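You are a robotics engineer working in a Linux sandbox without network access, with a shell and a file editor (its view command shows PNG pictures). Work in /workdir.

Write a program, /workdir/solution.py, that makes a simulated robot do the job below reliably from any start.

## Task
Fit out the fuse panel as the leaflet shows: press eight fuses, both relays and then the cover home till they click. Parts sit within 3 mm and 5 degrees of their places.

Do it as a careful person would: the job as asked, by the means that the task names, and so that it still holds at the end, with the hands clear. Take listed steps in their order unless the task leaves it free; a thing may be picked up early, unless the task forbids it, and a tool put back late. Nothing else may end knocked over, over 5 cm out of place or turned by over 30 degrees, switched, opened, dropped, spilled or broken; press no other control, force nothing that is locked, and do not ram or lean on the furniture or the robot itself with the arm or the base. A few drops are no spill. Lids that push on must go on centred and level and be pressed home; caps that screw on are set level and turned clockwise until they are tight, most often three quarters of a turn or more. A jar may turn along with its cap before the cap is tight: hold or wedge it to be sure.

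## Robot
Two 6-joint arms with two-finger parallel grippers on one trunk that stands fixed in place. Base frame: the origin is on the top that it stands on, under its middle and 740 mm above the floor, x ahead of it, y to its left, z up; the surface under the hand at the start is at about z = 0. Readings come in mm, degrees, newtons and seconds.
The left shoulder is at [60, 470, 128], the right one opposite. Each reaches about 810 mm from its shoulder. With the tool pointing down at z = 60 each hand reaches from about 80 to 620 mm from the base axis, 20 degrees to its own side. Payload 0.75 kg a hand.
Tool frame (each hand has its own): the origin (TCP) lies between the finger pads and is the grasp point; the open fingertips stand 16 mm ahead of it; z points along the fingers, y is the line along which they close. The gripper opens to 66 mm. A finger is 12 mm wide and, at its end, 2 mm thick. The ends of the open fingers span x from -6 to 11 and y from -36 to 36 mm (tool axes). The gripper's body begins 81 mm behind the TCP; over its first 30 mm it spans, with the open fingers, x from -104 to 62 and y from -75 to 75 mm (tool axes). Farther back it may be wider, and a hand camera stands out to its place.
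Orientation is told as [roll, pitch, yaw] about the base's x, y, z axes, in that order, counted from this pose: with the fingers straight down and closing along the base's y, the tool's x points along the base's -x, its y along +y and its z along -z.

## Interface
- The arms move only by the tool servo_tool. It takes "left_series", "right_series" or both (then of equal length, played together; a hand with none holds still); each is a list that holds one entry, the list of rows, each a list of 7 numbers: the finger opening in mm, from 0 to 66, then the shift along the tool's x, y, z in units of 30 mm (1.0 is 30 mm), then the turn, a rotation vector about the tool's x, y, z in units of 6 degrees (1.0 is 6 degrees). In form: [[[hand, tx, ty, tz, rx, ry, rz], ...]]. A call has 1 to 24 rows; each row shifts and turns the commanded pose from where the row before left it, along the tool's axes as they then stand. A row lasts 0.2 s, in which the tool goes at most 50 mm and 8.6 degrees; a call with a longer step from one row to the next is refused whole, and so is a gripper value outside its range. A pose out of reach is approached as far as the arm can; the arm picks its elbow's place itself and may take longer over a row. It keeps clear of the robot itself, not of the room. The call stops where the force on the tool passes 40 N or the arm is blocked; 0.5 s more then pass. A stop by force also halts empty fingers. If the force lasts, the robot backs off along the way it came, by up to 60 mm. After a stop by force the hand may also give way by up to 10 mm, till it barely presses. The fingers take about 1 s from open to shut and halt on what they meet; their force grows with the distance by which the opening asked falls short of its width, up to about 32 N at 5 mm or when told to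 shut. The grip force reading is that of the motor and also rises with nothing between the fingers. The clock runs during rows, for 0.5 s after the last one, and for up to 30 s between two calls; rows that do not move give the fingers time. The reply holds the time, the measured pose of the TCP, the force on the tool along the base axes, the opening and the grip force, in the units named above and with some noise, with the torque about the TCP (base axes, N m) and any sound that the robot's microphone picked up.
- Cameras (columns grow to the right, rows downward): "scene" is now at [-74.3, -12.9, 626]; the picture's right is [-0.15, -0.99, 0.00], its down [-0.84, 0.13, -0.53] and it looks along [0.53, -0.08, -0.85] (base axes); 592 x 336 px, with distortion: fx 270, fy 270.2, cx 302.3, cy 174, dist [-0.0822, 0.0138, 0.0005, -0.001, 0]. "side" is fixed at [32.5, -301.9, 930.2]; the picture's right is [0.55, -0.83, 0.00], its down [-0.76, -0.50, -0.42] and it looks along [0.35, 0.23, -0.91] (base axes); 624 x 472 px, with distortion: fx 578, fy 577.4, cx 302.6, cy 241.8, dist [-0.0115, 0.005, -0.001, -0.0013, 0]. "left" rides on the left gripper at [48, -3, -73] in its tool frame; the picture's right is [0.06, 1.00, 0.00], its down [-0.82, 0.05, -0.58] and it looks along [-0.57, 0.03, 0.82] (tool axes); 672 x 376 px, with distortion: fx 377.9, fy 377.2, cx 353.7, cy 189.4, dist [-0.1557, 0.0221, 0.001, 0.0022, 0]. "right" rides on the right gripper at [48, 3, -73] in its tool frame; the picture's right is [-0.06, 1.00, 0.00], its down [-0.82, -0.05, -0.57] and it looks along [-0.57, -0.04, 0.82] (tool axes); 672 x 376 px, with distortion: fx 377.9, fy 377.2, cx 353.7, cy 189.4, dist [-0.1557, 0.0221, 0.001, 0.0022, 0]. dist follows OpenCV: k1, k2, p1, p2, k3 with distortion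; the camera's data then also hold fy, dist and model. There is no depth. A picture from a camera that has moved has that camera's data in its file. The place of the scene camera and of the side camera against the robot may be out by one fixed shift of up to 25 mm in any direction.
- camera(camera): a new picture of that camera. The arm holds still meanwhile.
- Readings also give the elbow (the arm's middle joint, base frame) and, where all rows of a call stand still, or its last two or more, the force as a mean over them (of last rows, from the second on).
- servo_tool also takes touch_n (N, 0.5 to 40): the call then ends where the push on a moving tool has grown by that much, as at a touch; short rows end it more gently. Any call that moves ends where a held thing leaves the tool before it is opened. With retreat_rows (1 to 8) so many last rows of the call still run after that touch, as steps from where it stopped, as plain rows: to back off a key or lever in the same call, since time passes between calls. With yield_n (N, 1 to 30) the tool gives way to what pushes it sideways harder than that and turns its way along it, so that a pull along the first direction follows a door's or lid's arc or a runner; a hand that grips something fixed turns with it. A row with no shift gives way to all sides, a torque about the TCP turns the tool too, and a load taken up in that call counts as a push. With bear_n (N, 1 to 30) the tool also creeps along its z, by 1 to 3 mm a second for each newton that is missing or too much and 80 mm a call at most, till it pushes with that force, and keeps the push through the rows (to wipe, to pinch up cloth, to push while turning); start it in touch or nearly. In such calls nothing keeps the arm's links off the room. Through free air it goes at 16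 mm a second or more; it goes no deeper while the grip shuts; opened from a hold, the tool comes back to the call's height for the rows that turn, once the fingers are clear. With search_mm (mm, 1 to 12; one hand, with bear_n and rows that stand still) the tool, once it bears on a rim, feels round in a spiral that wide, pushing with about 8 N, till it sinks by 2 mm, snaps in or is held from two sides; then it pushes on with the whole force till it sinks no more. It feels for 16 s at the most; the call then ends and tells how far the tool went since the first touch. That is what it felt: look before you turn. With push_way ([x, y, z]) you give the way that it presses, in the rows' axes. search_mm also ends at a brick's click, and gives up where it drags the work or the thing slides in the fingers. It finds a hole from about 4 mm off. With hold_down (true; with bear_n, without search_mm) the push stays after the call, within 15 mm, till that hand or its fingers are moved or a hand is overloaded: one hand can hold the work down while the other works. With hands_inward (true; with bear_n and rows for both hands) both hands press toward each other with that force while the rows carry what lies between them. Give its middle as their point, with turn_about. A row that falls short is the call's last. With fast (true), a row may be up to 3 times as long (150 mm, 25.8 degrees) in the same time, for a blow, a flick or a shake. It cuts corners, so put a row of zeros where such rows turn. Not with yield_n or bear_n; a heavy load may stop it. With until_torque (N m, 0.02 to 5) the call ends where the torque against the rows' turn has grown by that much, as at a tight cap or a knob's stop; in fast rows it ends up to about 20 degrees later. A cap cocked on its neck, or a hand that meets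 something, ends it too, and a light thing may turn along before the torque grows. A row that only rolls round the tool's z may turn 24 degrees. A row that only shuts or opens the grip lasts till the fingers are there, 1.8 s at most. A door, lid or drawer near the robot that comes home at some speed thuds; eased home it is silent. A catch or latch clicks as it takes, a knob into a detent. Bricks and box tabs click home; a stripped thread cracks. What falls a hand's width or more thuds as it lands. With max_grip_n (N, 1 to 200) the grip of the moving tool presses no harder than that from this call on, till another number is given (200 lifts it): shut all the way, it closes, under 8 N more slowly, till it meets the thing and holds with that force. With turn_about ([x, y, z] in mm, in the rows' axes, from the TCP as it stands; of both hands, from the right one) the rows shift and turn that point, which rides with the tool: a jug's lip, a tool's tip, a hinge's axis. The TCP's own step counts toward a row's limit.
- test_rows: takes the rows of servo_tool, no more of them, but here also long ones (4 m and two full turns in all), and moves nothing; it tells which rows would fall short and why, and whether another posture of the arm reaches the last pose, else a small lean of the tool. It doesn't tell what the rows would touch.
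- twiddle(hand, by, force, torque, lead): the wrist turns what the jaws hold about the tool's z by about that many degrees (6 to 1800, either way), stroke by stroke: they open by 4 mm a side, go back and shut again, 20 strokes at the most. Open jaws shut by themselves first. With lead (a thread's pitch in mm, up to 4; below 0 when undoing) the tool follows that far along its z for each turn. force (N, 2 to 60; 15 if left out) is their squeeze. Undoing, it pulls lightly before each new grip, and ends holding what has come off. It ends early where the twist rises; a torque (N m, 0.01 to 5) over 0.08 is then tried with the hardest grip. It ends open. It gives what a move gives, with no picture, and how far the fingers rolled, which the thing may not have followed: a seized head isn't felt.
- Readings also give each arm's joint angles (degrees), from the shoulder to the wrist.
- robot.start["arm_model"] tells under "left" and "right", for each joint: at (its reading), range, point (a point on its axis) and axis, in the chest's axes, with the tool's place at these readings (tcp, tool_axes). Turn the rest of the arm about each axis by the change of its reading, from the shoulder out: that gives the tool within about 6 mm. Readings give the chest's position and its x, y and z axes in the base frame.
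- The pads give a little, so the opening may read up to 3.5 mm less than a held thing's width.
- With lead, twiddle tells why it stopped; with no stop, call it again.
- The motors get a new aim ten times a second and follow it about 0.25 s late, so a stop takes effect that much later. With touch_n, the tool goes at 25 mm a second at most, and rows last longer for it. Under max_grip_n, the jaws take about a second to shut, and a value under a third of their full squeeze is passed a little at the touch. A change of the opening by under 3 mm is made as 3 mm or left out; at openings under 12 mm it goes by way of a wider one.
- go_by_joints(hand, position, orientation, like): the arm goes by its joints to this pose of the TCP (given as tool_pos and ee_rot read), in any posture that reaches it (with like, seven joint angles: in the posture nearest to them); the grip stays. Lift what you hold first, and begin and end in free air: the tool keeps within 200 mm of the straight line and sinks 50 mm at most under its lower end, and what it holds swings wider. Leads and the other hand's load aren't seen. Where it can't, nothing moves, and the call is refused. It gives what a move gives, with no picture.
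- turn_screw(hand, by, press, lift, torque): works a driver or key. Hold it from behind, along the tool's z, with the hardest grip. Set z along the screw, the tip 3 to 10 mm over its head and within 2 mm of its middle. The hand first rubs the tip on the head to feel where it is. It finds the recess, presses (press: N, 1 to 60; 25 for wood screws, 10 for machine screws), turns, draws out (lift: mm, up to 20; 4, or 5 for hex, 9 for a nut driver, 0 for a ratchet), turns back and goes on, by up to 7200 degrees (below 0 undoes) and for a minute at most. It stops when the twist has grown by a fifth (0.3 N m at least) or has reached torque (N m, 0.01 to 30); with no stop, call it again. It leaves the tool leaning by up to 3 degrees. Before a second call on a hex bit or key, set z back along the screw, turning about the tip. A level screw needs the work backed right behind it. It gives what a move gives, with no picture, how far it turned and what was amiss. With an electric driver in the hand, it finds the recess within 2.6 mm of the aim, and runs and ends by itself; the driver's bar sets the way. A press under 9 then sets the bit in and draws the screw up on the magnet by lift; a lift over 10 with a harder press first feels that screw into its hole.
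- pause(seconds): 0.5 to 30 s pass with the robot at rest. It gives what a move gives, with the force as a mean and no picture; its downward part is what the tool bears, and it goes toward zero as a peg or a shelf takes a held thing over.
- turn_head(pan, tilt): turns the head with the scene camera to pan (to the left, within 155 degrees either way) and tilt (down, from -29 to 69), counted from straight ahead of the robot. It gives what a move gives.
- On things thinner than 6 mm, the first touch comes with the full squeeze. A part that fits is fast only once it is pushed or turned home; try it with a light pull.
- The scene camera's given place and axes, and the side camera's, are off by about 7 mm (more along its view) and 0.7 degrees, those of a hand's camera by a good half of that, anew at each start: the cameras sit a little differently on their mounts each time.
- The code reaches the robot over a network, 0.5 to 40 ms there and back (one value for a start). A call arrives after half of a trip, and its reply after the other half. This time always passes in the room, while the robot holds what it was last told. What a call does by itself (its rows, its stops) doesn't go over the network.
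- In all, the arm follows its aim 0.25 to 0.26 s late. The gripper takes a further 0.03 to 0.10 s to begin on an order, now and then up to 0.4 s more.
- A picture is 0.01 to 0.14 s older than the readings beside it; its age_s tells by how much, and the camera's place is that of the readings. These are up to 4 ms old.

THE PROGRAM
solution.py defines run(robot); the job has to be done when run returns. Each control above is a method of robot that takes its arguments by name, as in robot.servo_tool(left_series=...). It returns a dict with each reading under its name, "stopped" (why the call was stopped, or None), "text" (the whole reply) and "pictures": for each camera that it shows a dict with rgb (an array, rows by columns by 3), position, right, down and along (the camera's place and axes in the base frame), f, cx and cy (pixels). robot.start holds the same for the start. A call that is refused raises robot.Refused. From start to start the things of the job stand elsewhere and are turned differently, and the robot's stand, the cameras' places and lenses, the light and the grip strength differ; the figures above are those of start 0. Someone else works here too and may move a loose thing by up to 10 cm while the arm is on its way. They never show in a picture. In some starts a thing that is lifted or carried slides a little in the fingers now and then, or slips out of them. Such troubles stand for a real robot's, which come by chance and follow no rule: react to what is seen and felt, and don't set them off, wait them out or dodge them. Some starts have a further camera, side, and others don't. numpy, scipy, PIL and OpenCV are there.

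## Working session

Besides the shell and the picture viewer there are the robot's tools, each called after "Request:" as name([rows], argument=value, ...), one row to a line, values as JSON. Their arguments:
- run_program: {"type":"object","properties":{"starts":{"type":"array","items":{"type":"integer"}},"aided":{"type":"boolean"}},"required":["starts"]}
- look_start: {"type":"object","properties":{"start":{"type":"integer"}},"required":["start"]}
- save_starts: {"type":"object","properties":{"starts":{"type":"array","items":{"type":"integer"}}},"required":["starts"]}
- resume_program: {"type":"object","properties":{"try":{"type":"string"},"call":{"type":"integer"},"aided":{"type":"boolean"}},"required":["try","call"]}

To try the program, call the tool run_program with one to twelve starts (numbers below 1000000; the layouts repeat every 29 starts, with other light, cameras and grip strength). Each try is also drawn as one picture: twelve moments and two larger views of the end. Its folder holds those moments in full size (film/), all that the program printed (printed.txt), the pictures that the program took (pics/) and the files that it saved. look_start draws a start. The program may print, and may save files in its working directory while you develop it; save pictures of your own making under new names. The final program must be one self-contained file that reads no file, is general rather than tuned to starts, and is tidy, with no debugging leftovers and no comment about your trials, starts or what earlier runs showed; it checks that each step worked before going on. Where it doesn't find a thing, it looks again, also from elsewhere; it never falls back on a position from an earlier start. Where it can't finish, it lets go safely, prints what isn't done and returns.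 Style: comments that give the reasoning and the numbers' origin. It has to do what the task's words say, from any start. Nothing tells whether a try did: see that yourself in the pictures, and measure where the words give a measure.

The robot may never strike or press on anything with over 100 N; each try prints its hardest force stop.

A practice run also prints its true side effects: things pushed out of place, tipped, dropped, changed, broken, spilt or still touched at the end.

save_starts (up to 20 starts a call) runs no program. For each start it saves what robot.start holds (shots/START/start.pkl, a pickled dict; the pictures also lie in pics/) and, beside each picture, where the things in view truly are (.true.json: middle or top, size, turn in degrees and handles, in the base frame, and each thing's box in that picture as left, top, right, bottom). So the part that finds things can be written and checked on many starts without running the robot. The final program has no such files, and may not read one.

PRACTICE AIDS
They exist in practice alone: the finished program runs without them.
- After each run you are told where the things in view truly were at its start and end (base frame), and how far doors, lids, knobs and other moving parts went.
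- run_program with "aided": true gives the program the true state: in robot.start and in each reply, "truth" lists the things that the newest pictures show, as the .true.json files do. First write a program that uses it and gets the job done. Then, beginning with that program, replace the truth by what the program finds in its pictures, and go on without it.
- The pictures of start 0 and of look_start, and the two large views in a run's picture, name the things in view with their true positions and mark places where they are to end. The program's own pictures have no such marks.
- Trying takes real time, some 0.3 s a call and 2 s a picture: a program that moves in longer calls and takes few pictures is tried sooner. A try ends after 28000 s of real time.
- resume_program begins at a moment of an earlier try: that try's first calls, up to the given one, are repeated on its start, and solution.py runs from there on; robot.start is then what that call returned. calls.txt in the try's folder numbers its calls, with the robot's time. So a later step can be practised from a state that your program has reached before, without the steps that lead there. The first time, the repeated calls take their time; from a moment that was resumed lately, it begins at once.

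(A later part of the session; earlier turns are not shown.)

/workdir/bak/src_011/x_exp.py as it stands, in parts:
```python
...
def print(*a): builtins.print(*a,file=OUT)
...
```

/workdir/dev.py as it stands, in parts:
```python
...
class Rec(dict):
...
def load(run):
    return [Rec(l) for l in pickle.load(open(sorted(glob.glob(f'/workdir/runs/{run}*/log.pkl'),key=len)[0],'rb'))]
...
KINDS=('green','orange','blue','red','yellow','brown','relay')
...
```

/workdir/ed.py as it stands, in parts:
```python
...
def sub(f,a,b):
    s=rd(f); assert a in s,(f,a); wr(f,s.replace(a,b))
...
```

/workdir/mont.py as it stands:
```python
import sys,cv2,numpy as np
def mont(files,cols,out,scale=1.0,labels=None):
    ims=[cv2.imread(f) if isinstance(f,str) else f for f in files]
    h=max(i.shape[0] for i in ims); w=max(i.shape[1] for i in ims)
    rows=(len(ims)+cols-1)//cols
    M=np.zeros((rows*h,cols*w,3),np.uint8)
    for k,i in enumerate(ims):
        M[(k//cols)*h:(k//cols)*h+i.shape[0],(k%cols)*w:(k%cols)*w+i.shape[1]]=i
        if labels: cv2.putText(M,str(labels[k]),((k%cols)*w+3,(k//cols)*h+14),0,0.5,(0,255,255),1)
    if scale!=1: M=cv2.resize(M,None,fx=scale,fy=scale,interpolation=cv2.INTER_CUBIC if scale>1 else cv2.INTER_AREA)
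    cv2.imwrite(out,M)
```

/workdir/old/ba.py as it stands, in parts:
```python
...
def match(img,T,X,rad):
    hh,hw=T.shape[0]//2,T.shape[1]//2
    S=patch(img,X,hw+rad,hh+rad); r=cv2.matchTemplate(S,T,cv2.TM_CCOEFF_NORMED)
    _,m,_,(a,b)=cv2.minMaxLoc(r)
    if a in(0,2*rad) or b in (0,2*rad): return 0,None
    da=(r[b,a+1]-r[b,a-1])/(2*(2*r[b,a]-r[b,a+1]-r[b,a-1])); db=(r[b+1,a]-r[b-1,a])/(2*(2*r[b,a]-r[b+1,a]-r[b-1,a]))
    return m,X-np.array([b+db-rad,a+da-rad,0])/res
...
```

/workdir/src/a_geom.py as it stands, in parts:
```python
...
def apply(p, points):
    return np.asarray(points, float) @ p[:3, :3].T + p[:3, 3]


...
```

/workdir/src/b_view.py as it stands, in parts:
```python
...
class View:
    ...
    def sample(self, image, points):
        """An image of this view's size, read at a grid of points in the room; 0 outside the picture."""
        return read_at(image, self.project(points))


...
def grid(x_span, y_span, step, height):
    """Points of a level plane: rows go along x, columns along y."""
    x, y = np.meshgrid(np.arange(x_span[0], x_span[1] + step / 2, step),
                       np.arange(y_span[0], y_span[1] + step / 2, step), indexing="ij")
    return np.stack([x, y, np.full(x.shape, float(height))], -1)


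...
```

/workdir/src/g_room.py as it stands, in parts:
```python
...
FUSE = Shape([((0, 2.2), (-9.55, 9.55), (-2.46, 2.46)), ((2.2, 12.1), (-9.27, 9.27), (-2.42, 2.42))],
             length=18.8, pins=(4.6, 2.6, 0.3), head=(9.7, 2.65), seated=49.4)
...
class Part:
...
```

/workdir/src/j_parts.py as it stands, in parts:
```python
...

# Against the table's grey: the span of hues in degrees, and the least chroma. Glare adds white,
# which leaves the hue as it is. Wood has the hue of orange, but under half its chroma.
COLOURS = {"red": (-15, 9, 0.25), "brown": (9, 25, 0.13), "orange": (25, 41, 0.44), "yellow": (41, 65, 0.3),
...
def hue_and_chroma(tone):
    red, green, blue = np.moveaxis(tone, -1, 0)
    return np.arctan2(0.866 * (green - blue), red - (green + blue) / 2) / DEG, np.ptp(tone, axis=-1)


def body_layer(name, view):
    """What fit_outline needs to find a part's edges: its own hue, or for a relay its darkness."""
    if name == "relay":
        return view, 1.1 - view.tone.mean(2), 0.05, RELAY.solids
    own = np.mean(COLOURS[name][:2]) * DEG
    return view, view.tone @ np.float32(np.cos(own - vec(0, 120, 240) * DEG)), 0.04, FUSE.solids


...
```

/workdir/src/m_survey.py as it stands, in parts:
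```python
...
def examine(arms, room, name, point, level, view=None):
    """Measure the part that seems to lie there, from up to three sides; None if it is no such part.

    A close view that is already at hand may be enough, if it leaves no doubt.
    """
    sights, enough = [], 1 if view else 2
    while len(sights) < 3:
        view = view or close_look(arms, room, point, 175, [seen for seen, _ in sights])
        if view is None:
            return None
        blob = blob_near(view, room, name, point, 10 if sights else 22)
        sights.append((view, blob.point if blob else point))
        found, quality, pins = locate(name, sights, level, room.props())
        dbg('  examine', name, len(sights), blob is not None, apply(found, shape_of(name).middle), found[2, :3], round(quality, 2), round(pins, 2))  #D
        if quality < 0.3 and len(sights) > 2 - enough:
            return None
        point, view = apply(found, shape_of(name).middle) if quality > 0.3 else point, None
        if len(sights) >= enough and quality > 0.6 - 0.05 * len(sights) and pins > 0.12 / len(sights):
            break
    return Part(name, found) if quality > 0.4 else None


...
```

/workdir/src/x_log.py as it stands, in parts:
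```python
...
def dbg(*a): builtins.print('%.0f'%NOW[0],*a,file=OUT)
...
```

```bash
cd /workdir && cat src/o_handle.py src/p_cover.py
```

```text
# ---------------------------------------------------------------- handling a part

# How far a part may be from where it is expected: shifts and turns along the room's or the hand's axes.
LYING = vec(4, 4, 1.0, 0.5 * DEG, 0.5 * DEG, 5 * DEG)
PINCHED = vec(2, 0.7, 2, 1.5 * DEG, 0.3 * DEG, 1.5 * DEG)


def refit(part, view, axes, doubt, reaches=(16, 12, 6, 3, 2)):
    """Correct a part's pose by its outline, with `doubt` along some axes; false if it does not fit."""
    frame = pose(axes, part.middle)
    local = inv(frame) @ part.pose
    sight = part.middle - view.pose[:3, 3]
    layers = [body_layer(part.name, view)]
    if part.shape is RELAY and sight @ part.pose[:3, 0] > 0.7 * norm(sight):
        layers.append(head_layer(part.name, view))
    layers = [(*layer, [apply(local, solid) for solid in solids]) for *layer, solids in layers]
    fits = []
    for way in (0 * X, X, -X, Y, -Y):  # edges are found from 4 mm off, and it may be farther than that
        fits.append(fit_outline(layers, frame, doubt, reaches, nudged(frame, np.r_[1.3 * way * doubt[:3], 0, 0, 0])))
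        if np.mean(fits[-1][1]) > 0.75:
            break
    found, shares = max(fits, key=lambda fit: sum(fit[1]))
    dbg('  refit', TAG[0], np.round(shares, 2), difference(frame, found) / np.repeat((1, DEG), 3)); note(part=found @ local, name=part.name)  #D
    if max(shares) < 0.38:  # glare on a face can take half of the outline away
        return False
    part.pose = found @ local
    return True


def come_down_on(arm, room, part, grip, gap, height, within):
    """Look once more from `height` over the part, then sink the open fingers round it."""
    travel(arm, room, shifted(part.pose @ grip, Z * height), gap)
    level = part.pose[2, 3]
    blends_in = part.shape is RELAY and part.middle[2] > PLATE_TOP  # on the plate; there the model is good enough
    if not (blends_in or refit(part, arm.look(), np.eye(3), LYING)):
        raise room.lose(part, part.middle, "the part is no longer there")
    part.pose[2, 3] = level
    arm.sink(part.pose @ grip, within)
    dbg('  sunk', arm.hand[:3, 3] - (part.pose @ grip)[:3, 3], arm.force)  #D
    if arm.hand[2, 3] > (part.pose @ grip)[2, 3] + 3:
        raise room.lose(part, part.middle, "the fingers landed on something")


def grasp(arm, thing, p, points, squeeze=FULL_GRIP):
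    arm.squeeze = squeeze
    arm.rest(1, 0)
    dbg('  gap', arm.gap)  #D
    if arm.gap < 1.5:
        raise arm.room.lose(thing, p[:3, 3], "the fingers shut on nothing")
    arm.held, arm.in_hand = thing, inv(arm.hand) @ p
    arm.load = apply(arm.in_hand, points)


def let_go(arm, gap, rise):
    arm.held, arm.load, arm.squeeze = None, np.zeros((0, 3)), FULL_GRIP
    arm.rest(1, gap)
    arm.shift(Z * rise)


def look_again(arms, arm, room, part, point):
    """Measure how a part has come to lie, beginning with the view from where the hand is."""
    part.pose = shifted(part.pose, point - part.middle)
    found = examine(arms, room, part.name, point, room.top_under(point), arm.look())
    if found is None:
        raise room.lose(part, point, "the part is not where it was left")
    part.pose = found.pose


def lay_down(arms, arm, room, put, gap):
    part = arm.held
    travel(arm, room, shifted(put, Z * 12))
    arm.sink(put, 1.5)
    point = apply(arm.hand, arm.load.mean(0)) * vec(1, 1, 0) + Z * part.shape.half[2]
    let_go(arm, gap, 65)
    look_again(arms, arm, room, part, point)


def drag(arms, room, part, arm, hand, shift):
    """The pads grip better than the table does, so a part follows the tips that press on it."""
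    park_others(arms, arm, room)
    TAG[0] = 'drag'  #D
    come_down_on(arm, room, part, inv(part.pose) @ shifted(hand, -Z), 0, 45, 1.0)
    goal = arm.hand[:3, 3] + shift
    for _ in range(3):  # friction holds the soft arm back
        arm.shift((goal - arm.hand[:3, 3]) * vec(0.8, 0.8, 0), pace=4)
        dbg('  drag', arm.hand[:3, 3] - hand[:3, 3], arm.force)  #D
    moved = (arm.hand[:3, 3] - goal + shift) * vec(1, 1, 0)
    arm.shift(Z * 70)
    arm.rest(1, OPEN)
    look_again(arms, arm, room, part, part.middle + moved)


def fetch(arms, room, part, arm, hand, gap, put):
    """Pinch a part as it lies, and lay it where it can be taken properly."""
    park_others(arms, arm, room)
    TAG[0] = 'pick'  #D
    come_down_on(arm, room, part, inv(part.pose) @ hand, gap, 45, 1.0)
    square = np.abs(hand[:3, 1] @ part.pose[:3, :3]).max() > np.cos(8 * DEG)
    grasp(arm, part, part.pose, corners_of(part.shape.whole), FULL_GRIP if square else LIGHT_GRIP)
    TAG[0] = 'put'  #D
    lay_down(arms, arm, room, put, gap)


def take(arm, room, part, grip):
    """Take a lying part by the sides of its head, and measure how it sits in the fingers."""
    TAG[0] = 'take'  #D
    come_down_on(arm, room, part, grip, part.shape.take_gap, 22, 0.6)
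    lying = inv(arm.hand) @ part.pose
    grasp(arm, part, part.pose, corners_of(part.shape.whole))
    if abs(arm.gap - 2 * part.shape.half[1] + 1) > 2:
        raise Setback("the part lies askew in the fingers")
    # The fingers have centred the part and turned it square.
    squared = pose(grip[:3, :3].T, lying[:3, 3] * vec(1, 0, 1))
    arm.shift(Z * 50)
    TAG[0] = 'lift'  #D
    part.pose = arm.hand @ squared
    if not refit(part, arm.look(), arm.hand[:3, :3], PINCHED, (12, 8, 4, 2)):
        raise Setback("the part does not sit in the fingers as it should")
    arm.in_hand = inv(arm.hand) @ part.pose
    dbg('  grip', grip[:3, 3], inv(arm.in_hand)[:3, 3])  #D


def sight_head(name, view, p, reach):
    """How much of a standing part's head shows near that pose, and how far off across its thickness."""
    found, (share,) = fit_outline([head_layer(name, view)], p, vec(0.1, reach, 2, DEG, DEG, DEG), (10, 6, 3, 2))
    dbg('  head', round(share, 2), difference(p, found)[1:3]); note(part=found, name=name)  #D
    return share, difference(p, found)[2]


def shows_seated(name, view, seat):
    """Whether a part stands in that seat. One that has toppled there shares under 0.6 of the outline."""
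    share, off = sight_head(name, view, shifted(seat, Z), 1.5)
    return share > 0.7 and abs(off) < 1.5


def check_grip(arm, view):
    """Allow for a small slide of the upright part in the fingers; after a large one it is taken anew."""
    share, off = sight_head(arm.held.name, view, view.pose @ arm.tips @ arm.in_hand, 0.75)
    if share < 0.45 or abs(off) > 0.9:
        raise Setback("the part has slid in the fingers")
    # It swings about the middle of the pads, some 15 mm over its head. Less than 0.2 mm is mostly noise.
    swing = rot(-Y * off ** 3 / (off ** 2 + 0.2 ** 2) / 15)
    arm.in_hand = arm.in_hand @ pose(swing, swing @ X * 15 - X * 15)


def fix_by_words(arm):
    """Take a picture over the panel and let its words put the last touch to the arm's model."""
    view = arm.look()
    before = view.pose
    agree = fit_camera(view, (1.5, 0.4 * DEG), (False, False))
    if agree < 2:
        view.pose = before
        agree = fit_camera(view, (4, 0.5 * DEG), (True, True, False, False))
    dbg('  fix', agree, difference(before @ arm.tips, view.pose @ arm.tips) / np.repeat((1, DEG), 3)); note(fitted=view.pose)  #D
    if agree < 2:
        view.pose = before
    arm.trim = view.pose @ inv(before) @ arm.trim
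    return view


def press(arm, point, most, ledge=np.inf):
    """Push straight down at a point, 3 N harder each time, till something clicks; then ease off.

    A hand that stalls over the height `ledge` is not pushed on: the part would topple.
    """
    start, spring, clicks, heights = arm.aim, arm.yielding(-Z, point), arm.clicks, [arm.hand[2, 3]] * 2
    for force in range(3, most + 1, 3):
        arm.play([start + spring * force])
        dbg('  press', force, arm.hand[:3, 3], arm.force, arm.gap)  #D
        heights.append(arm.hand[2, 3])
        stalled = arm.force[2] > 15 and heights[-1] > max(ledge, heights[-3] - 0.6) and force > 3
        if arm.clicks > clicks or stalled or norm(arm.force) > 33:  # the robot stops by itself at 40 N
            break
    arm.play([start])
    return arm.clicks > clicks


def seat_held(arm, seat, entry, point, most, ledge=np.inf):
    """Steer what is held down into its seat, which it enters `entry` higher, and press.

    Returns whether it clicked, and where it was as against the seat when it first met something.
    """
    clicks, goal, lag, met = arm.clicks, seat @ inv(arm.in_hand), 0.0, None
    for _ in range(12):
        height = arm.hand[2, 3] - goal[2, 3] - 2
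        arm.steer(shifted(goal, Z * height))
        off = (arm.hand @ arm.in_hand)[:3, 3] - seat[:3, 3]
        lag = max(lag + off[2] - height, 0) * (off[2] < entry)  # higher up only the joints' friction holds it back
        met = off if met is None or lag < 1 else met
        dbg('  down', round(height, 1), off[:2], round(off[2], 1), arm.force)  #D
        if lag > 4.5 or off[2] < 1 or arm.force[2] > 15 or arm.clicks > clicks:
            break
    return arm.clicks > clicks or press(arm, point, most, goal[2, 3] + ledge), met


def likeliest_slot(misses):
    """Where to aim next, from the places at which the pins have landed beside their slot.

    The slot catches them from 1.3 mm off. They are least sure along x, as the part may swing that way.
    """
    places = grid((-3, 3), (-3, 3), 0.25, 0)
    odds = np.exp(-0.5 * norm(places / vec(0.9, 0.5, 1)) ** 2)
    for miss in misses:
        odds *= 1.03 - np.exp(-(norm(places - miss * vec(1, 1, 0)) / 1.3) ** 4)
    return places.reshape(-1, 3)[cv2.GaussianBlur(odds, (0, 0), 3).argmax()]


def insert(arm, room, part, seat):
    """Stand the held part in its socket and press it till it clicks; then let go."""
    entry = PLATE_TOP + part.shape.whole[0, 1] - part.shape.seated  # this high over its seat the pins meet the plate
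    TAG[0] = 'ins'  #D
    # Over the far row the fingers hide most of the words, so the first look is from between the rows.
    lookout = shifted(seat @ inv(arm.in_hand), vec(min(-seat[0, 3], 0), 0, entry + 14))
    travel(arm, room, shifted(lookout, Z * 8))
    arm.sink(lookout, 1.5)
    fix_by_words(arm)
    misses, measured = [], arm.in_hand
    while len(misses) < 4:
        aimed = shifted(seat, likeliest_slot(misses))
        arm.sink(shifted(aimed @ inv(arm.in_hand), Z * (entry + 4)))
        arm.in_hand = measured
        check_grip(arm, fix_by_words(arm))
        # Pins that are in their slots have sunk to 4.6 mm over the seat by 15 N.
        clicked, met = seat_held(arm, aimed, entry, seat[:3, 3], 24, ledge=4.8)
        proud = (arm.hand @ arm.in_hand)[2, 3] - seat[2, 3]
        if clicked or (proud < 4 and shows_seated(part.name, fix_by_words(arm), seat)):
            let_go(arm, opening(2 * part.shape.half[1], 3), 45)
            arm.trim, part.pose, part.home = np.eye(4), seat, clicked
            TAG[0] = 'up'; shows_seated(part.name, fix_by_words(arm), seat); arm.trim = np.eye(4)  #D
            if clicked:
                return
            raise room.lose(part, part.middle, "the part stands in its socket but has not clicked")
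        if proud < 4:
            raise Setback("the part has toppled in the fingers")
        misses.append(met + aimed[:3, 3] - seat[:3, 3])
        dbg('  MISSED', proud, misses[-1], likeliest_slot(misses)); arm.look()  #D
        arm.shift(Z * 25)
    raise Setback("the pins do not find their slots")


def stands_in(arms, room, name, seat):
    """Whether a part of that name shows upright in that socket."""
    view = close_look(arms, room, seat[:3, 3], 175)
    if view is None:
        return False
    fit_camera(view, (4, DEG), (True, True, False, False))
    return shows_seated(name, view, seat)


def poke(arms, room, part):
    """Press a part that stands in its socket home with the shut fingertips."""
    top = part.pose[:3, 3]
    TAG[0] = 'poke'  #D
    for lean, yaw, arm in product(vec(0, 12, 24) * DEG, vec(90, -90) * DEG, arms):
        hand = pose(pointing_down(yaw, lean), top + Z * (4 + TIP_HALF * np.sin(lean)))  # the tips' edge along its head
        if room.allows(arm, hand, 0, part):
            park_others(arms, arm, room)
            travel(arm, room, shifted(hand, Z * 20), 0)
            arm.sink(shifted(hand, Z * 8))
            fix_by_words(arm)
            clicks = arm.clicks
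            arm.sink(shifted(hand, -Z * 3))
            part.home = arm.clicks > clicks or press(arm, top, 27)
            arm.shift(Z * 45)
            arm.trim = np.eye(4)
            break
    if not part.home:
        raise room.lose(part, top, "the part does not click")

# ---------------------------------------------------------------- the cover

COVER_SKIN = skin(COVER, 25)


def cover_places(room):
    """Yield poses in which the cover would stand free on the table, the nearest to the panel first."""
    blocks = room.blocks(COVER)
    for spot in free_spots(room, COVER):
        for heading in np.arange(0, 360, 20) * DEG:
            if distances(apply(flat_pose(*spot[:2], heading, 5), COVER_SKIN), blocks).min() > 14:
                yield flat_pose(*spot[:2], heading)


def check_cover(arm, view):
    """Measure where the handle sits in the fingers. A tilt hardly shows, so it is left as it was."""
    hand = view.pose @ arm.tips
    fits = [fit_cover(view, hand @ arm.in_hand, vec(3, 1, 3, 0.1 * DEG, 0.2 * DEG, DEG), False, reaches)
            for reaches in ((3, 2, 2), (16, 10, 7, 4, 2))]  # a wide search may be led astray by the words below
    found, (share,) = max(fits, key=lambda fit: fit[1])
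    dbg('  cover held', round(share, 2), difference(hand @ arm.in_hand, found) / np.repeat((1, DEG), 3)); note(cover=found)  #D
    if share < 0.4:
        raise Setback("the cover does not hang in the fingers as it should")
    arm.in_hand = inv(hand) @ found


def take_cover(arms, arm, room, grip):
    """Take the cover by its handle, and measure how it hangs."""
    park_others(arms, arm, room)
    TAG[0] = 'cover'  #D
    travel(arm, room, shifted(room.cover @ grip, Z * 60), OPEN)
    on_table = abs(room.cover[2, 3]) < 4 and room.cover[2, 2] > 0.9999
    for height in (60, 12) if on_table else ():  # only there does its handle show well from above
        arm.sink(shifted(room.cover @ grip, Z * height), 3 if height > 12 else 0.6)
        found, shares = fit_cover(arm.look(), room.cover, vec(4, 4, 2, 0.3 * DEG, 0.3 * DEG, 2 * DEG))
        dbg('  cover fit', np.round(shares, 2), difference(room.cover, found) / np.repeat((1, DEG), 3)); note(cover=found)  #D
        if shares[0] < 0.4:
            raise room.lose(COVER, room.cover[:3, 3], "the cover is no longer there")
        room.cover = flat_pose(*found[:2, 3], yaw_of(found), found[2, 3])
    arm.rest(1, COVER_GAP)
    arm.sink(room.cover @ grip)
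    dbg('  sunk', arm.hand[:3, 3] - (room.cover @ grip)[:3, 3], arm.force)  #D
    if arm.hand[2, 3] > (room.cover @ grip)[2, 3] + 6:
        raise room.lose(COVER, room.cover[:3, 3], "the fingers landed on something")
    grasp(arm, COVER, room.cover, COVER_SKIN)
    arm.shift(Z * 30)
    check_cover(arm, arm.look())


def set_cover_down(arm, room, place):
    travel(arm, room, shifted(place @ inv(arm.in_hand), Z * 15))
    arm.sink(shifted(place @ inv(arm.in_hand), -Z * 2), 2)
    let_go(arm, COVER_GAP, 60)
    room.cover = place


def fit_on(arm, room, seat):
    """Lower the held cover round the plate and press it till it clicks; then let go."""
    TAG[0] = 'fit'  #D
    entry = PLATE_TOP - seat[2, 3]
    travel(arm, room, shifted(seat @ inv(arm.in_hand), Z * (entry + 40)))
    # It has 2 mm of play round the plate. An unseen tilt in the fingers shifts its rim lengthwise.
    for along in (0, 2.5, -2.5):
        aimed = seat @ pose(place=along * X)
        for height in (entry + 28, entry + 10, entry + 3):  # the relays stand 21 mm over the plate
            arm.sink(shifted(aimed @ inv(arm.in_hand), Z * height))
            check_cover(arm, fix_by_words(arm))
        clicked, _ = seat_held(arm, aimed, entry, apply(seat, Z * COVER[2][1]), 33)
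        arm.look(); note(cover=arm.hand @ arm.in_hand)  #D
        if clicked:
            let_go(arm, COVER_GAP, 60)
            arm.trim, room.cover = np.eye(4), seat
            return
        dbg('  MISSED', (arm.hand @ arm.in_hand)[2, 3] - seat[2, 3])  #D
        arm.shift(Z * 50)
    raise Setback("the cover does not click")
```

```bash
cd /workdir && cat src/q_job.py src/x_log.py; cat build.sh; cat dev.py
```

```text
# ---------------------------------------------------------------- the job

TRIES = 8  # for each step


class Job:
    def __init__(self, robot):
        self.robot = robot
        self.room = Room(self.find_panel())
        self.arms = [Arm(robot, side, self.room) for side in ("right", "left")]
        self.inserting = False

    def find_panel(self):
        picture = self.robot.start["pictures"]["scene"]
        for pan, tilt in ((0, 58), (-25, 52), (25, 52), (0, 45)):
            score, panel, _ = match_panel(View(picture), (150, 550), (-350, 350), np.arange(-30, 31, 3) * DEG)
            if score > 0.6:
                return panel
            self.robot.turn_head(pan=pan, tilt=tilt)
            picture = self.robot.camera(camera="scene")["pictures"]["scene"]
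        raise Setback("the panel was not found")

    def get_ready(self, arm):
        TAG[0] = 'cal'  #D
        park_others(self.arms, arm, self.room)
        calibrate(arm, self.room)

    def measure_leaflet(self):
        room, views = self.room, []
        TAG[0] = 'leaflet'  #D
        for _ in range(2):
            view = close_look(self.arms, room, apply(room.leaflet, DRAWING).mean(0) + 30 * X, 300, views)
            views += [view] if view else []
            found = view and find_leaflet(views, room.leaflet)
            dbg('leaflet', None if found is None else (found[:2, 3], yaw_of(found) / DEG))  #D
            if found is not None:
                room.leaflet = found
                break

    def find(self, name):
        """Look for what is lacking of that name: where it was last, then everywhere. One has to turn up."""
        arms, room, place = self.arms, self.room, self.room.last_seen.get(name)
        if place is not None and name == "cover":
            room.cover = find_fallen_cover(arms, room, place)
        TAG[0] = 'search'  #D
        if place is not None and room.lacks(name):  # it may have been moved by 10 cm
            search(arms, room, place, 130, 260)
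        if place is not None and room.lacks(name) and name == "relay":
            room.parts += filter(None, [find_fallen_relay(arms, room, place)])
        TAG[0] = 'search'  #D
        for distance in (300, 240):
            if room.lacks(name) or room.holder is None:
                search(arms, room, np.zeros(3), 900, distance)
        if not room.lacks(name):
            room.last_seen.pop(name, None)
        elif not room.loose(name):
            raise Setback(f"no {name} is to be seen")

    def make_safe(self):
        """After a setback: lift the hands clear, and put down what they still hold."""
        room = self.room
        TAG[0] = 'safe'  #D
        for arm in self.arms:
            arm.trim = np.eye(4)
            if arm.held is not None:
                arm.rest(1, 0)
            if arm.held is not None and arm.gap < 1.5:
                room.lose(arm.held, arm.hand[:3, 3], "dropped")
                arm.held, arm.load = None, np.zeros((0, 3))
            if arm.held is None:
                arm.rest(1, max(arm.gap + 6, arm.gap_aim))
            arm.play(raised(arm, arm.hand_at(arm.aim), min(arm.hand[2, 3] + 50, TRAVEL_HEIGHT + 30))[1:])
            arm.resume()
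            if arm.held is COVER:
                places = (place for place in cover_places(room) if room.allows(arm, place @ inv(arm.in_hand), COVER_GAP, COVER))
                set_cover_down(arm, room, first_of(places, "no room to put the cover down"))
            elif arm.held is not None:
                part, gap = arm.held, opening(arm.gap, 5)
                puts = (laid_down(part.shape, arm.hand, arm.hand @ arm.in_hand, lying) for lying in open_places(room, part))
                put = first_of((put for put in puts if room.allows(arm, put, gap, part)), "no room to put the part down")
                lay_down(self.arms, arm, room, put, gap)

    def move_one(self, parts, ways):
        """Lay one of the parts ready; failing that, carry or drag it into the open. Returns which."""
        room = self.room
        goals = [(part, stagings(arm, room, part, grip), True) for arm, grip in ways for part in parts]
        goals += [(part, islice(open_places(room, part), 0, None, 7), flat) for flat in (True, False) for part in parts]
        for part, places, flat in goals:
            plan = plan_fetch(nearest_first(self.arms, part.middle), room, part, list(islice(places, 60)), flat)
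            if plan:
                dbg('fetch', part.name, part.middle, plan[0].side, 'gap', round(plan[2], 1), 'lean', round(np.arcsin(plan[1][2, 0]) / DEG), '->', plan[3][:3, 3])  #D
                fetch(self.arms, room, part, *plan)
                return part
        for part in parts:
            plan = plan_drag(nearest_first(self.arms, part.middle), room, part)
            if plan:
                dbg('DRAG', part.name, part.middle, plan[0].side, plan[1][:3, 2], plan[2])  #D
                drag(self.arms, room, part, *plan)
                return part
        raise Setback("no way to pick the part up")

    def bring(self, name, ways):
        """Fetch a part of that name till one lies ready for one of the ways to take it: (part, arm, grip)."""
        room, moved = self.room, None
        for count in range(5):
            # One that has fallen on the plate is in the way, so it goes first.
            parts = [part for part in room.loose(name) if part.middle[2] > PLATE_TOP] or room.loose(name)
            for part, (arm, grip) in product(parts, ways):
                if lies_ready(arm, room, part, grip):
                    return part, arm, grip
            if count > 1:  # the first move may only have freed it, or toppled it any way round
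                room.awkward.append(moved.middle)
            moved = self.move_one(parts, ways)
        raise Setback("the part does not come to lie as it should")

    def fill(self, name, x, y):
        room, seat = self.room, seat_of(shape_of(name), x, y)
        # A part that was lost while it went in may have stayed standing in the socket.
        lost_there, self.inserting = self.inserting and name in room.last_seen, False
        if lost_there and stands_in(self.arms, room, name, seat):
            del room.last_seen[name]
            room.parts.append(Part(name, seat))
            poke(self.arms, room, room.parts[-1])
            dbg('RESULT poked', name, x, y)  #D
            return
        self.find(name)
        part, arm, grip = self.bring(name, fittings(self.arms, shape_of(name), seat))
        dbg('take', name, part.middle, arm.side, round(np.arcsin(-grip[2, 0]) / DEG))  #D
        park_others(self.arms, arm, room)
        take(arm, room, part, grip)
        self.inserting = True
        insert(arm, room, part, seat)
        self.inserting = False
        dbg('RESULT', name, x, y)  #D

    def close(self):
        room, arms = self.room, self.arms[::-1]
        self.find("cover")
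        plan = plan_cover(arms, room, room.cover, COVER_SEATS)
        if plan is None:  # no one grip serves both here and on the panel: go by way of another place
            places = (place for place in cover_places(room) if plan_cover(arms, room, place, COVER_SEATS))
            plans = (plan_cover(arms, room, room.cover, [place]) for place in places)
            arm, grip, place = first_of(filter(None, plans), "no way to pick the cover up")
            take_cover(arms, arm, room, grip)
            set_cover_down(arm, room, place)
            plan = plan_cover(arms, room, room.cover, COVER_SEATS)
        arm, grip, seat = plan
        dbg('cover', arm.side, round(np.arcsin(grip[2, 0]) / DEG))  #D
        take_cover(arms, arm, room, grip)
        fit_on(arm, room, seat)
        dbg('RESULT cover'); arm.look()  #D

    def withdraw(self):
        for arm in self.arms:
            park(arm, self.room)

    def persist(self, step, *args):
        """Try a step till it has worked, making the arms safe after each setback. Returns whether it has."""
        for attempt in range(TRIES):
            try:
                if attempt:
                    self.make_safe()
                step(*args)
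                return True
            except (Setback, self.robot.Refused) as setback:
                print("Setback:", setback)
                dbg('SETBACK', setback)  #D
        return False


def first_of(options, why):
    for option in options:
        return option
    raise Setback(why)


def run(robot):
    try:
        job = Job(robot)
    except Setback as setback:
        print("Nothing is done:", setback)
        return
    steps = [(f"getting the {arm.side} arm ready", job.get_ready, arm) for arm in reversed(job.arms)]
    steps.append(("measuring the leaflet", job.measure_leaflet))
    steps += [(f"{name} at {x:.0f}, {y:.0f} mm from the panel's middle", job.fill, name, x, y) for name, x, y in SOCKETS]
    steps.append(("the cover", job.close))
    while steps and job.persist(*steps[0][1:]):
        steps.pop(0)
    if steps:
        job.persist(job.make_safe)
        print("Not done:", "; ".join(step[0] for step in steps))
    job.persist(job.withdraw)

import pickle,time,builtins
LOG=[]; TAG=['']; OUT=open('out.txt','w',buffering=1); NOW=[0]
np.set_printoptions(precision=2,suppress=True,linewidth=200)
def dbg(*a): builtins.print('%.0f'%NOW[0],*a,file=OUT)
_read,_look,_learn,_tips=Arm.read,Arm.look,Arm.learn,Arm.find_tips
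def rd(R,r):
    _read(R,r); NOW[0]=r['time_s']
    if r.get('heard'): dbg('heard',r['heard'])
    if r.get('stopped'): dbg('STOPPED',r['stopped'][:80])
    if hasattr(R,'trim'): LOG.append(dict(kind='mv',side=R.side,tag=TAG[0],q=R.q,aim=R.aim,hand=R.hand,aimed=R.hand_at(R.aim),F=R.force,gap=R.gap,t=r['time_s']))
def lk(R):
    v=_look(R); d={k:x for k,x in v.__dict__.items() if k in('focal','middle','dist','given','pose')}
    d['grey']=R.grey; d['rgb']=cv2.imencode('.png',v.rgb.astype(np.uint8))[1]; d['clear']=cv2.imencode('.png',v.clear.astype(np.uint8))[1]
    LOG.append(dict(kind='pic',side=R.side,tag=TAG[0],view=d,q=R.q,hand=R.hand,tips=R.tips,gap=R.gap,t=NOW[0])); return v
def ln(R,v):
    d=difference(R.hand,v.pose@R.tips); _learn(R,v)
    [l for l in LOG if l['kind']=='pic'][-1]['fitted']=v.pose
def tp(R,v):
    ok=_tips(R,v); dbg('tips',ok,(R.mount@R.tips)[:3,3],'res',np.abs([difference(R.hand_at(q),s)/np.repeat((1,DEG),3) for q,s in R.sightings]).max(0),R.model[6:12]/DEG); return ok
Arm.read,Arm.look,Arm.learn,Arm.find_tips=rd,lk,ln,tp
def note(**k): [l for l in LOG if l['kind']=='pic'][-1].update(k)
def snap(arm):
    a={k:v for k,v in arm.__dict__.items() if k not in('robot','room','reply','brightest','chain','held')}; a['chain']=dict(arm.chain.__dict__); room=arm.room
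    a['held']='cover' if arm.held is COVER else None if arm.held is None else room.parts.index(arm.held)
    r={k:v for k,v in room.__dict__.items() if k!='parts'}; r['parts']=[(p.name,p.pose,p.home) for p in room.parts]
    return pickle.loads(pickle.dumps((a,r)))
_travel=travel
def travel(arm,room,goal,gap=None):
    s=snap(arm)
    try: _travel(arm,room,goal,gap)
    except Setback as e:
        if 'no free' in str(e): LOG.append(dict(kind='noway',t=NOW[0],snap=s,goal=goal))
        raise
_run=run
def run(robot):
    try: _run(robot)
    except Exception:
        import traceback; dbg(traceback.format_exc()); raise
    finally: pickle.dump(LOG,open('log.pkl','wb')); dbg('END cpu',round(time.process_time()))
#!/bin/bash
# build.sh [x_*.py ...] : debug build;  build.sh final : tidy build
cd /workdir
if [ "$1" = final ]; then cat src/[a-v]_*.py | sed '/#D$/d' > solution.py
else cat src/[a-v]_*.py $(for f in "$@"; do echo src/$f; done) > solution.py; fi
python3 -m py_compile solution.py; python3 lint.py
import glob,pickle,time,json,sys
for _f in sorted(glob.glob('/workdir/src/[a-v]_*.py')): exec(compile(open(_f).read(),_f,'exec'))
from mont import mont
np.set_printoptions(precision=2,suppress=True,linewidth=200)
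def start(i): return pickle.load(open(f'/workdir/shots/{i}/start.pkl','rb'))
def bgr(v,g=1.0): return (255*(np.clip(v.rgb[...,::-1],0,255)/255)**g).astype(np.uint8).copy()
class Rec(dict):
    def __missing__(l,k):
        if k!='v': raise KeyError(k)
        v=View.__new__(View); v.__dict__.update(l['view']); v.rgb,v.clear=[(cv2.imdecode(a,-1) if a.ndim==1 or a.shape[1]==1 else a).astype(np.float32) for a in (v.rgb,v.clear)]; v.tone=v.rgb/np.float32(v.__dict__.get('grey',128))
        return v
def load(run):
    return [Rec(l) for l in pickle.load(open(sorted(glob.glob(f'/workdir/runs/{run}*/log.pkl'),key=len)[0],'rb'))]
def crop(v,x,y,w,h,s,g=0.7):
    return cv2.resize(bgr(v,g)[y:y+h,x:x+w],None,fx=s,fy=s,interpolation=cv2.INTER_CUBIC)
import itertools
def draw_box(im,v,P,lo,hi,col,x,y,s,cam=None):
    C=np.array(list(itertools.product(*zip(lo,hi))),float)
    for a,b in itertools.combinations(range(8),2):
        if bin(a^b).count('1')==1:
            uv=(v.project(apply(P,np.linspace(C[a],C[b],8)),cam)-(x,y)+0.5)*s-0.5
            cv2.polylines(im,[(uv*16).astype(np.int32)],False,col,1,cv2.LINE_AA,4)
def draw_pts(im,uv,col,x,y,s,r=2):
    for p in np.reshape(uv,(-1,2)): cv2.circle(im,tuple((((p-(x,y)+0.5)*s-0.5)*16).astype(int).tolist()),int(r*16),col,-1,cv2.LINE_AA,4)
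def draw_mask(im,v,x,y,s):
    for c in cv2.findContours((v.clear<0.5).astype(np.uint8),cv2.RETR_LIST,cv2.CHAIN_APPROX_NONE)[0]:
        cv2.polylines(im,[((c[:,0]-(x,y)+0.5)*s).astype(np.int32)],True,(255,0,255),1)
RUNS=[r.split('/')[-1] for r in sorted(glob.glob('/workdir/runs/01[45]_*'))]
KINDS=('green','orange','blue','red','yellow','brown','relay')
def truth_of(log):
    T=[l for l in log if l['kind']=='truth'][0]; toW=inv(flat_pose(355,T['py'],0)); room=Room(inv(toW)); parts=[]; found={}
    for t in T['things']:
        c=apply(toW,t['centre']); n=t['name'].split()[0]
        if n in KINDS: parts.append((n,c,t))
        if t['name']=='fuse holder': room.holder=flat_pose(*c[:2],(t['yaw']+90)*DEG)
        if n=='clear': room.cover=flat_pose(*c[:2],t['yaw']*DEG)
        if n=='leaflet' and abs(c[1])<200: room.leaflet=flat_pose(*c[:2],(t['yaw']+90)*DEG)@pose(place=(-96.5,0,0))
    return room,parts
VERB=[0]
dbg=lambda *a:VERB[0] and print('   ',*a)
TAG=['']
def note(**k): pass
def crops():
    D=pickle.load(open('/tmp/ins.pkl','rb'))
    for d in D:
        v=View.__new__(View); v.__dict__.update(d['view']); v.rgb=v.rgb.astype(np.float32); v.clear=v.clear.astype(np.float32); v.tone=v.rgb/np.float32(v.grey); d['v']=v
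    return D
def unsnap(s):
    a,r=s; room=Room(np.eye(4)); room.__dict__.update(r); room.parts=[]
    for n,p,h in r['parts']: room.parts.append(Part(n,p)); room.parts[-1].home=h
    arm=Arm.__new__(Arm); arm.__dict__.update(a); arm.chain=Chain.__new__(Chain); arm.chain.__dict__.update(a['chain']); arm.room=room
    arm.held=COVER if a['held']=='cover' else None if a['held'] is None else room.parts[a['held']]
    return arm,room
```

```bash
cd /workdir && ls runs | sed 's/_start.*//' | sort | uniq -c | tail -12; cat > t_col.py <<'E'
from dev import *
import re,os
rows=[]
for d in sorted(glob.glob('runs/01[89]_*')+glob.glob('runs/02[0-5]_*')):
    if not os.path.exists(d+'/log.pkl'): continue
    run=d.split('/')[-1]; log=[Rec(l) for l in pickle.load(open(d+'/log.pkl','rb'))]
    pics={round(l['t']):l for l in log if l['kind']=='pic'}
    for line in open(d+'/out.txt'):
        m=re.match(r'(\d+)\s+examine (\w+) (\d) (\w+) \[([^\]]*)\] \[([^\]]*)\] (\S+) (\S+)',line)
        if not m or m[2]=='relay' or float(m[7])<0.5: continue
        t=int(m[1]); l=pics.get(t) or pics.get(t-1) or pics.get(t+1)
        if l is None: continue
        p=np.array(m[5].split(),float); up=np.array(m[6].split(),float); v=l['v']
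        g=grid((-4.5,4.5),(-4.5,4.5),0.75,0); g=g+p+Z*2
        px=v.sample(v.tone,g).reshape(-1,3)
        rows.append(dict(run=run,t=t,name=m[2],blob=m[4]=='True',p=p,up=up,px=px,grey=v.grey,tag=l['tag']))
pickle.dump(rows,open('/tmp/col.pkl','wb')); print(len(rows))
E
python3 t_col.py; cat > t_col2.py <<'E'
from dev import *
rows=pickle.load(open('/tmp/col.pkl','rb'))
for g in (1,1.5,2.2):
  print('gamma',g)
  for n in KINDS[:-1]:
    R=[r for r in rows if r['name']==n and abs(r['up'][2])>0.9]
    hc=np.array([[*hue_and_chroma(np.median(r['px']**g,axis=0)),np.median(r['px']**g,axis=0).max()] for r in R])
    print(' ',n,len(R),'hue',np.percentile(hc[:,0],(0,1,5,50,95,99,100)).round(0),'chroma',np.percentile(hc[:,1],(0,1,5,50,95,99,100)),'noblob',sum(not r['blob'] for r in R))
E
python3 t_col2.py
```

```text
      4 014
      8 015
      4 016
      4 017
     12 018
     12 019
      4 020
      3 021
      3 022
     12 023
      4 024
     12 025
2260
gamma 1
  green 333 hue [119. 129. 132. 136. 140. 145. 148.] chroma [0.33 0.39 0.44 0.57 0.66 0.68 0.7 ] noblob 1
  orange 333 hue [25. 26. 27. 31. 34. 36. 38.] chroma [0.55 0.62 0.69 0.93 1.05 1.07 1.14] noblob 1
  blue 538 hue [-146. -144. -143. -141. -138. -136. -133.] chroma [0.51 0.63 0.7  0.85 0.95 1.   1.09] noblob 2
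  red 510 hue [-8. -4. -2.  1.  2.  3.  5.] chroma [0.48 0.6  0.65 0.82 0.96 1.01 1.02] noblob 1
  yellow 258 hue [48. 48. 49. 51. 53. 54. 59.] chroma [0.56 0.66 0.76 1.03 1.25 1.34 1.35] noblob 1
  brown 244 hue [-5.  0.  8. 19. 21. 29. 31.] chroma [0.12 0.15 0.18 0.33 0.39 0.89 1.05] noblob 18
gamma 1.5
  green 333 hue [119. 128. 130. 133. 137. 142. 145.] chroma [0.44 0.46 0.5  0.62 0.73 0.77 0.8 ] noblob 1
  orange 333 hue [22. 23. 24. 26. 28. 32. 35.] chroma [0.76 0.86 0.96 1.18 1.36 1.42 1.58] noblob 1
  blue 538 hue [-143. -138. -137. -136. -134. -134. -131.] chroma [0.67 0.77 0.87 1.05 1.2  1.27 1.47] noblob 2
  red 510 hue [-7. -3. -2.  1.  1.  2.  4.] chroma [0.67 0.74 0.83 1.   1.18 1.29 1.36] noblob 1
  yellow 258 hue [45. 45. 46. 48. 50. 53. 58.] chroma [0.86 0.88 1.01 1.29 1.54 1.72 1.83] noblob 1
  brown 244 hue [-4.  0.  7. 16. 17. 24. 26.] chroma [0.16 0.17 0.21 0.34 0.39 1.16 1.44] noblob 18
gamma 2.2
  green 333 hue [119. 126. 127. 129. 133. 138. 142.] chroma [0.38 0.42 0.47 0.64 0.76 0.81 0.86] noblob 1
  orange 333 hue [17. 17. 18. 19. 22. 26. 31.] chroma [0.91 0.98 1.14 1.48 1.78 1.94 2.22] noblob 1
  blue 538 hue [-140. -133. -132. -131. -130. -129. -129.] chroma [0.63 0.8  0.97 1.25 1.5  1.66 1.99] noblob 2
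  red 510 hue [-6. -2. -1.  0.  1.  1.  3.] chroma [0.67 0.82 0.92 1.18 1.47 1.67 1.82] noblob 1
  yellow 258 hue [40. 41. 41. 44. 46. 50. 57.] chroma [1.08 1.09 1.18 1.6  2.03 2.3  2.56] noblob 1
  brown 244 hue [-4.  0.  6. 13. 14. 18. 19.] chroma [0.16 0.17 0.19 0.29 0.37 1.51 1.96] noblob 18
```

```bash
cd /workdir && cat > t_col3.py <<'E'
from dev import *
rows=pickle.load(open('/tmp/col.pkl','rb'))
for r in rows:
    m=np.median(r['px']**2.2,axis=0); h,c=hue_and_chroma(m)
    if not r['blob'] or (r['name']=='brown' and (c>0.45 or h<9)): print(r['run'],r['t'],r['name'],r['blob'],r['p'],r['up'],'hue %.0f chroma %.2f'%(h,c),m)
E
python3 t_col3.py
```

```text
018_start11 785 brown True [-171.64  -29.3     2.46] [0. 0. 1.] hue 1 chroma 0.17 [0.38 0.22 0.21]
018_start14 226 brown True [  65.13 -280.99    2.46] [0. 0. 1.] hue 8 chroma 0.19 [0.32 0.15 0.12]
018_start18 786 yellow False [-129.65    9.54    2.46] [0. 0. 1.] hue 44 chroma 1.59 [1.6  1.14 0.01]
018_start21 249 orange False [-87.44  37.81   2.46] [0. 0. 1.] hue 19 chroma 1.45 [1.8  0.83 0.35]
018_start21 986 brown False [-189.44  -48.86    2.46] [0. 0. 1.] hue 5 chroma 0.20 [0.43 0.25 0.23]
018_start21 1071 brown False [-190.74  -50.47    2.46] [0. 0. 1.] hue 6 chroma 0.20 [0.42 0.24 0.22]
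018_start21 1154 brown True [-190.92  -50.48    2.46] [0. 0. 1.] hue 6 chroma 0.21 [0.45 0.26 0.23]
018_start22 1269 brown False [89.15 16.15  2.46] [0. 0. 1.] hue 8 chroma 0.21 [0.45 0.27 0.24]
018_start28 258 brown False [122.51  99.67   2.46] [0. 0. 1.] hue 19 chroma 1.73 [1.8  0.64 0.07]
018_start28 264 brown False [122.45  99.42   2.46] [0. 0. 1.] hue 19 chroma 1.61 [1.79 0.71 0.18]
018_start28 820 brown False [-149.8   -10.6     2.46] [0. 0. 1.] hue 6 chroma 0.25 [0.63 0.42 0.39]
019_start17 298 brown True [ -73.12 -287.63    2.46] [0. 0. 1.] hue 7 chroma 0.23 [0.4  0.2  0.17]
019_start6 260 brown False [-156.26 -175.37    2.46] [0. 0. 1.] hue 6 chroma 0.23 [0.42 0.21 0.19]
020_start1 301 brown True [ 149.22 -114.02    2.46] [0. 0. 1.] hue 9 chroma 0.21 [0.31 0.13 0.1 ]
020_start25 251 brown False [ 107.78 -155.49    2.46] [0. 0. 1.] hue 8 chroma 0.23 [0.39 0.19 0.16]
020_start6 310 brown False [-155.91 -175.81    2.46] [0. 0. 1.] hue 6 chroma 0.23 [0.41 0.21 0.18]
021_start1 1398 red False [-170.7   -27.04    2.46] [0. 0. 1.] hue 1 chroma 1.18 [1.22 0.06 0.05]
021_start1 1738 red False [-190.18  -69.31    6.05] [1. 0. 0.] hue 0 chroma 0.37 [0.57 0.2  0.2 ]
021_start6 488 orange False [  6.19 -44.65  46.05] [1. 0. 0.] hue 20 chroma 0.63 [0.71 0.3  0.08]
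021_start6 491 orange False [  6.31 -44.59  46.05] [1. 0. 0.] hue 18 chroma 0.48 [0.51 0.19 0.04]
021_start6 495 orange False [  6.27 -44.46  46.05] [1. 0. 0.] hue 19 chroma 0.28 [0.29 0.1  0.01]
021_start6 523 orange False [-191.1  -130.32    9.55] [0. 1. 0.] hue 22 chroma 0.44 [0.63 0.36 0.19]
021_start6 539 orange False [-189.97 -129.94    6.05] [1. 0. 0.] hue 24 chroma 0.45 [0.49 0.22 0.04]
021_start6 655 orange False [-168.5   126.28    6.05] [1. 0. 0.] hue 20 chroma 0.45 [0.55 0.26 0.1 ]
021_start6 661 orange False [-168.57  126.37    6.05] [1. 0. 0.] hue 22 chroma 0.44 [0.49 0.21 0.04]
021_start6 725 orange False [-189.62  148.58    6.05] [1. 0. 0.] hue 23 chroma 0.47 [0.53 0.25 0.06]
021_start6 805 orange False [-111.31   -4.71    9.55] [0. 1. 0.] hue 19 chroma 0.36 [0.4  0.17 0.04]
022_start6 430 green False [-171.03   10.53    2.46] [0. 0. 1.] hue 128 chroma 0.41 [0.06 0.47 0.13]
022_start6 498 blue False [-170.37   13.59    2.46] [0. 0. 1.] hue -130 chroma 0.91 [0.06 0.23 0.97]
023_start20 924 brown False [-170.35    9.76    2.46] [0. 0. 1.] hue -1 chroma 0.17 [0.39 0.22 0.22]
023_start23 280 brown False [126.78  56.85   2.46] [0. 0. 1.] hue 7 chroma 0.21 [0.4  0.22 0.2 ]
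023_start23 846 brown False [-169.3   -12.05    2.46] [0. 0. 1.] hue 13 chroma 0.31 [0.35 0.11 0.04]
023_start30 289 brown False [ 148.16 -114.75    2.46] [0. 0. 1.] hue 6 chroma 0.16 [0.35 0.21 0.19]
023_start30 611 blue False [-172.63  -30.22    2.46] [0. 0. 1.] hue -130 chroma 1.20 [0.05 0.28 1.25]
023_start42 303 brown False [  3.72 163.99   2.46] [0. 0. 1.] hue -1 chroma 0.20 [0.65 0.45 0.45]
023_start64 1409 brown True [-116.11  -36.57    2.46] [0. 0. 1.] hue 4 chroma 0.19 [0.44 0.26 0.25]
024_start41 280 brown True [-170.13 -239.31    2.46] [0. 0. 1.] hue 9 chroma 0.27 [0.47 0.25 0.2 ]
025_start36 1049 brown False [-128.46   -9.47    2.46] [0. 0. 1.] hue -4 chroma 0.18 [0.57 0.38 0.4 ]
025_start46 350 brown True [ -70.95 -288.37    2.46] [0. 0. 1.] hue 8 chroma 0.24 [0.42 0.21 0.17]
025_start58 1033 brown True [-168.57  -70.31    2.46] [0. 0. 1.] hue 9 chroma 0.27 [0.5  0.28 0.23]
025_start66 231 brown False [140.84  57.23   2.46] [0. 0. 1.] hue 18 chroma 1.38 [1.43 0.49 0.05]
025_start66 238 brown False [140.8   57.04   2.46] [0. 0. 1.] hue 18 chroma 1.96 [2.06 0.72 0.09]
025_start72 257 brown False [  64.87 -280.1     2.46] [0. 0. 1.] hue 4 chroma 0.18 [0.35 0.18 0.16]
```

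```bash
cd /workdir && python3 - <<'E'
from ed import *
sub('j_parts','''def body_layer(name, view):''','''def colour_of(p, views):
    """The name of a fuse that lies flat, by the middle of its broad face in some close views.

    With the pictures' gamma undone, glare adds the same to each channel and leaves hue and chroma
    alone. Brown, which is only a dark orange, then has a chroma of 0.3, the others of 0.7 to 2.
    """
    face = apply(p, grid((3, 10), (-6, 6), 1, FUSE.half[2]))
    hue, chroma = hue_and_chroma(np.median([view.sample(view.tone, face) ** 2.2 for view in views], axis=(0, 1, 2)))
    hues = {"red": 0, "orange": 21, "yellow": 46, "green": 129, "blue": -131}
    return "brown" if chroma < 0.55 and abs(hue) < 40 else min(hues, key=lambda name: abs(hues[name] - hue))


def body_layer(name, view):''')
sub('j_parts','''# Against the table's grey: the span of hues in degrees, and the least chroma. Glare adds white,
# which leaves the hue as it is. Wood has the hue of orange, but under half its chroma.''','''# What makes a patch worth a closer look, against the table's grey: the span of hues in degrees, and
# the least chroma. Wood has the hue of orange, but under half its chroma.''')
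sub('m_survey','''            break
    return Part(name, found) if quality > 0.4 else None''','''            break
    miscalled = name != "relay" and found[2, 2] > 0.99 and colour_of(found, [seen for seen, _ in sights]) != name
    if miscalled: dbg('  MISCALLED', name, colour_of(found, [seen for seen, _ in sights]))  #D
    return Part(name, found) if quality > 0.4 and not miscalled else None''')
E
cat ed.py; grep -n "MISCALLED" src/*.py; for s in 32 68; do echo == $s; grep -n "RESULT\|heard\|SETBACK\|MISSED" runs/025_start$s/out.txt | cut -c1-150; done
```

```text
def rd(f): return open('/workdir/src/'+f.removesuffix('.py')+'.py').read()
def wr(f,s): open('/workdir/src/'+f.removesuffix('.py')+'.py','w').write(s)
def sub(f,a,b):
    s=rd(f); assert a in s,(f,a); wr(f,s.replace(a,b))
def repl(f,a,b,new):
    """replace from the text a up to (not including) the text b; b None = to the end"""
    s=rd(f); i=s.index(a); j=len(s) if b is None else s.index(b,i+1); wr(f,s[:i]+new+s[j:])
src/m_survey.py:77:    if miscalled: dbg('  MISCALLED', name, colour_of(found, [seen for seen, _ in sights]))  #D
== 32
50:400   MISSED 4.878285923367308 [-0.38  0.84  6.45] [ 0.5  -0.25  0.  ]
60:407 heard snap
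64:410 RESULT green 30.0 -27
88:492 heard snap
92:495 RESULT orange 30.0 6
119:571 heard snap
123:574 RESULT blue 30.0 39
149:650 heard snap
153:653 RESULT red 30.0 72
167:728 SETBACK stopped in row 18 (right hand): the held thing left the tool; the commanded pose is now the measured one
198:837 heard snap
202:840 RESULT blue -17.0 -27
226:905 heard snap
230:908 RESULT red -17.0 6
270:1076   MISSED 5.529554265374912 [-0.82  0.46  7.35] [0.75 0.   0.  ]
285:1094 heard snap
289:1098 RESULT yellow -17.0 39
313:1182 heard snap
317:1185 RESULT brown -17.0 72
339:1326   MISSED 4.631605061982427 [0.01 0.72 8.59] [ 0.   -0.25  0.  ]
350:1334   MISSED 8.637019942785315 [ 0.91 -0.25  8.68] [-1.   -0.25  0.  ]
362:1342   MISSED 5.054212272959404 [-0.45 -0.48  9.46] [-1.5  0.   0. ]
372:1349   MISSED 6.8236941471806745 [-4.98 -0.93  9.21] [-1.5  0.   0. ]
373:1350 SETBACK the pins do not find their slots
395:1419 heard snap
399:1422 RESULT relay 30.0 -68
424:1489 heard snap
428:1493 RESULT relay -17.0 -68
453:1548 heard snap
455:1551 RESULT cover
== 68
53:436 heard snap
57:439 RESULT green 30.0 -27
83:523 heard snap
87:526 RESULT orange 30.0 6
104:608 SETBACK the part has slid in the fingers
132:710 heard snap
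136:713 RESULT blue 30.0 39
162:798 heard snap
166:801 RESULT red 30.0 72
192:878 heard snap
196:882 RESULT blue -17.0 -27
222:971 heard snap
226:974 RESULT red -17.0 6
252:1050 heard snap
256:1054 RESULT yellow -17.0 39
281:1136 heard snap
285:1140 RESULT brown -17.0 72
306:1175 heard snap
310:1178 RESULT relay 30.0 -68
337:1247 heard snap
341:1251 RESULT relay -17.0 -68
362:1293 heard snap
364:1296 RESULT cover
```

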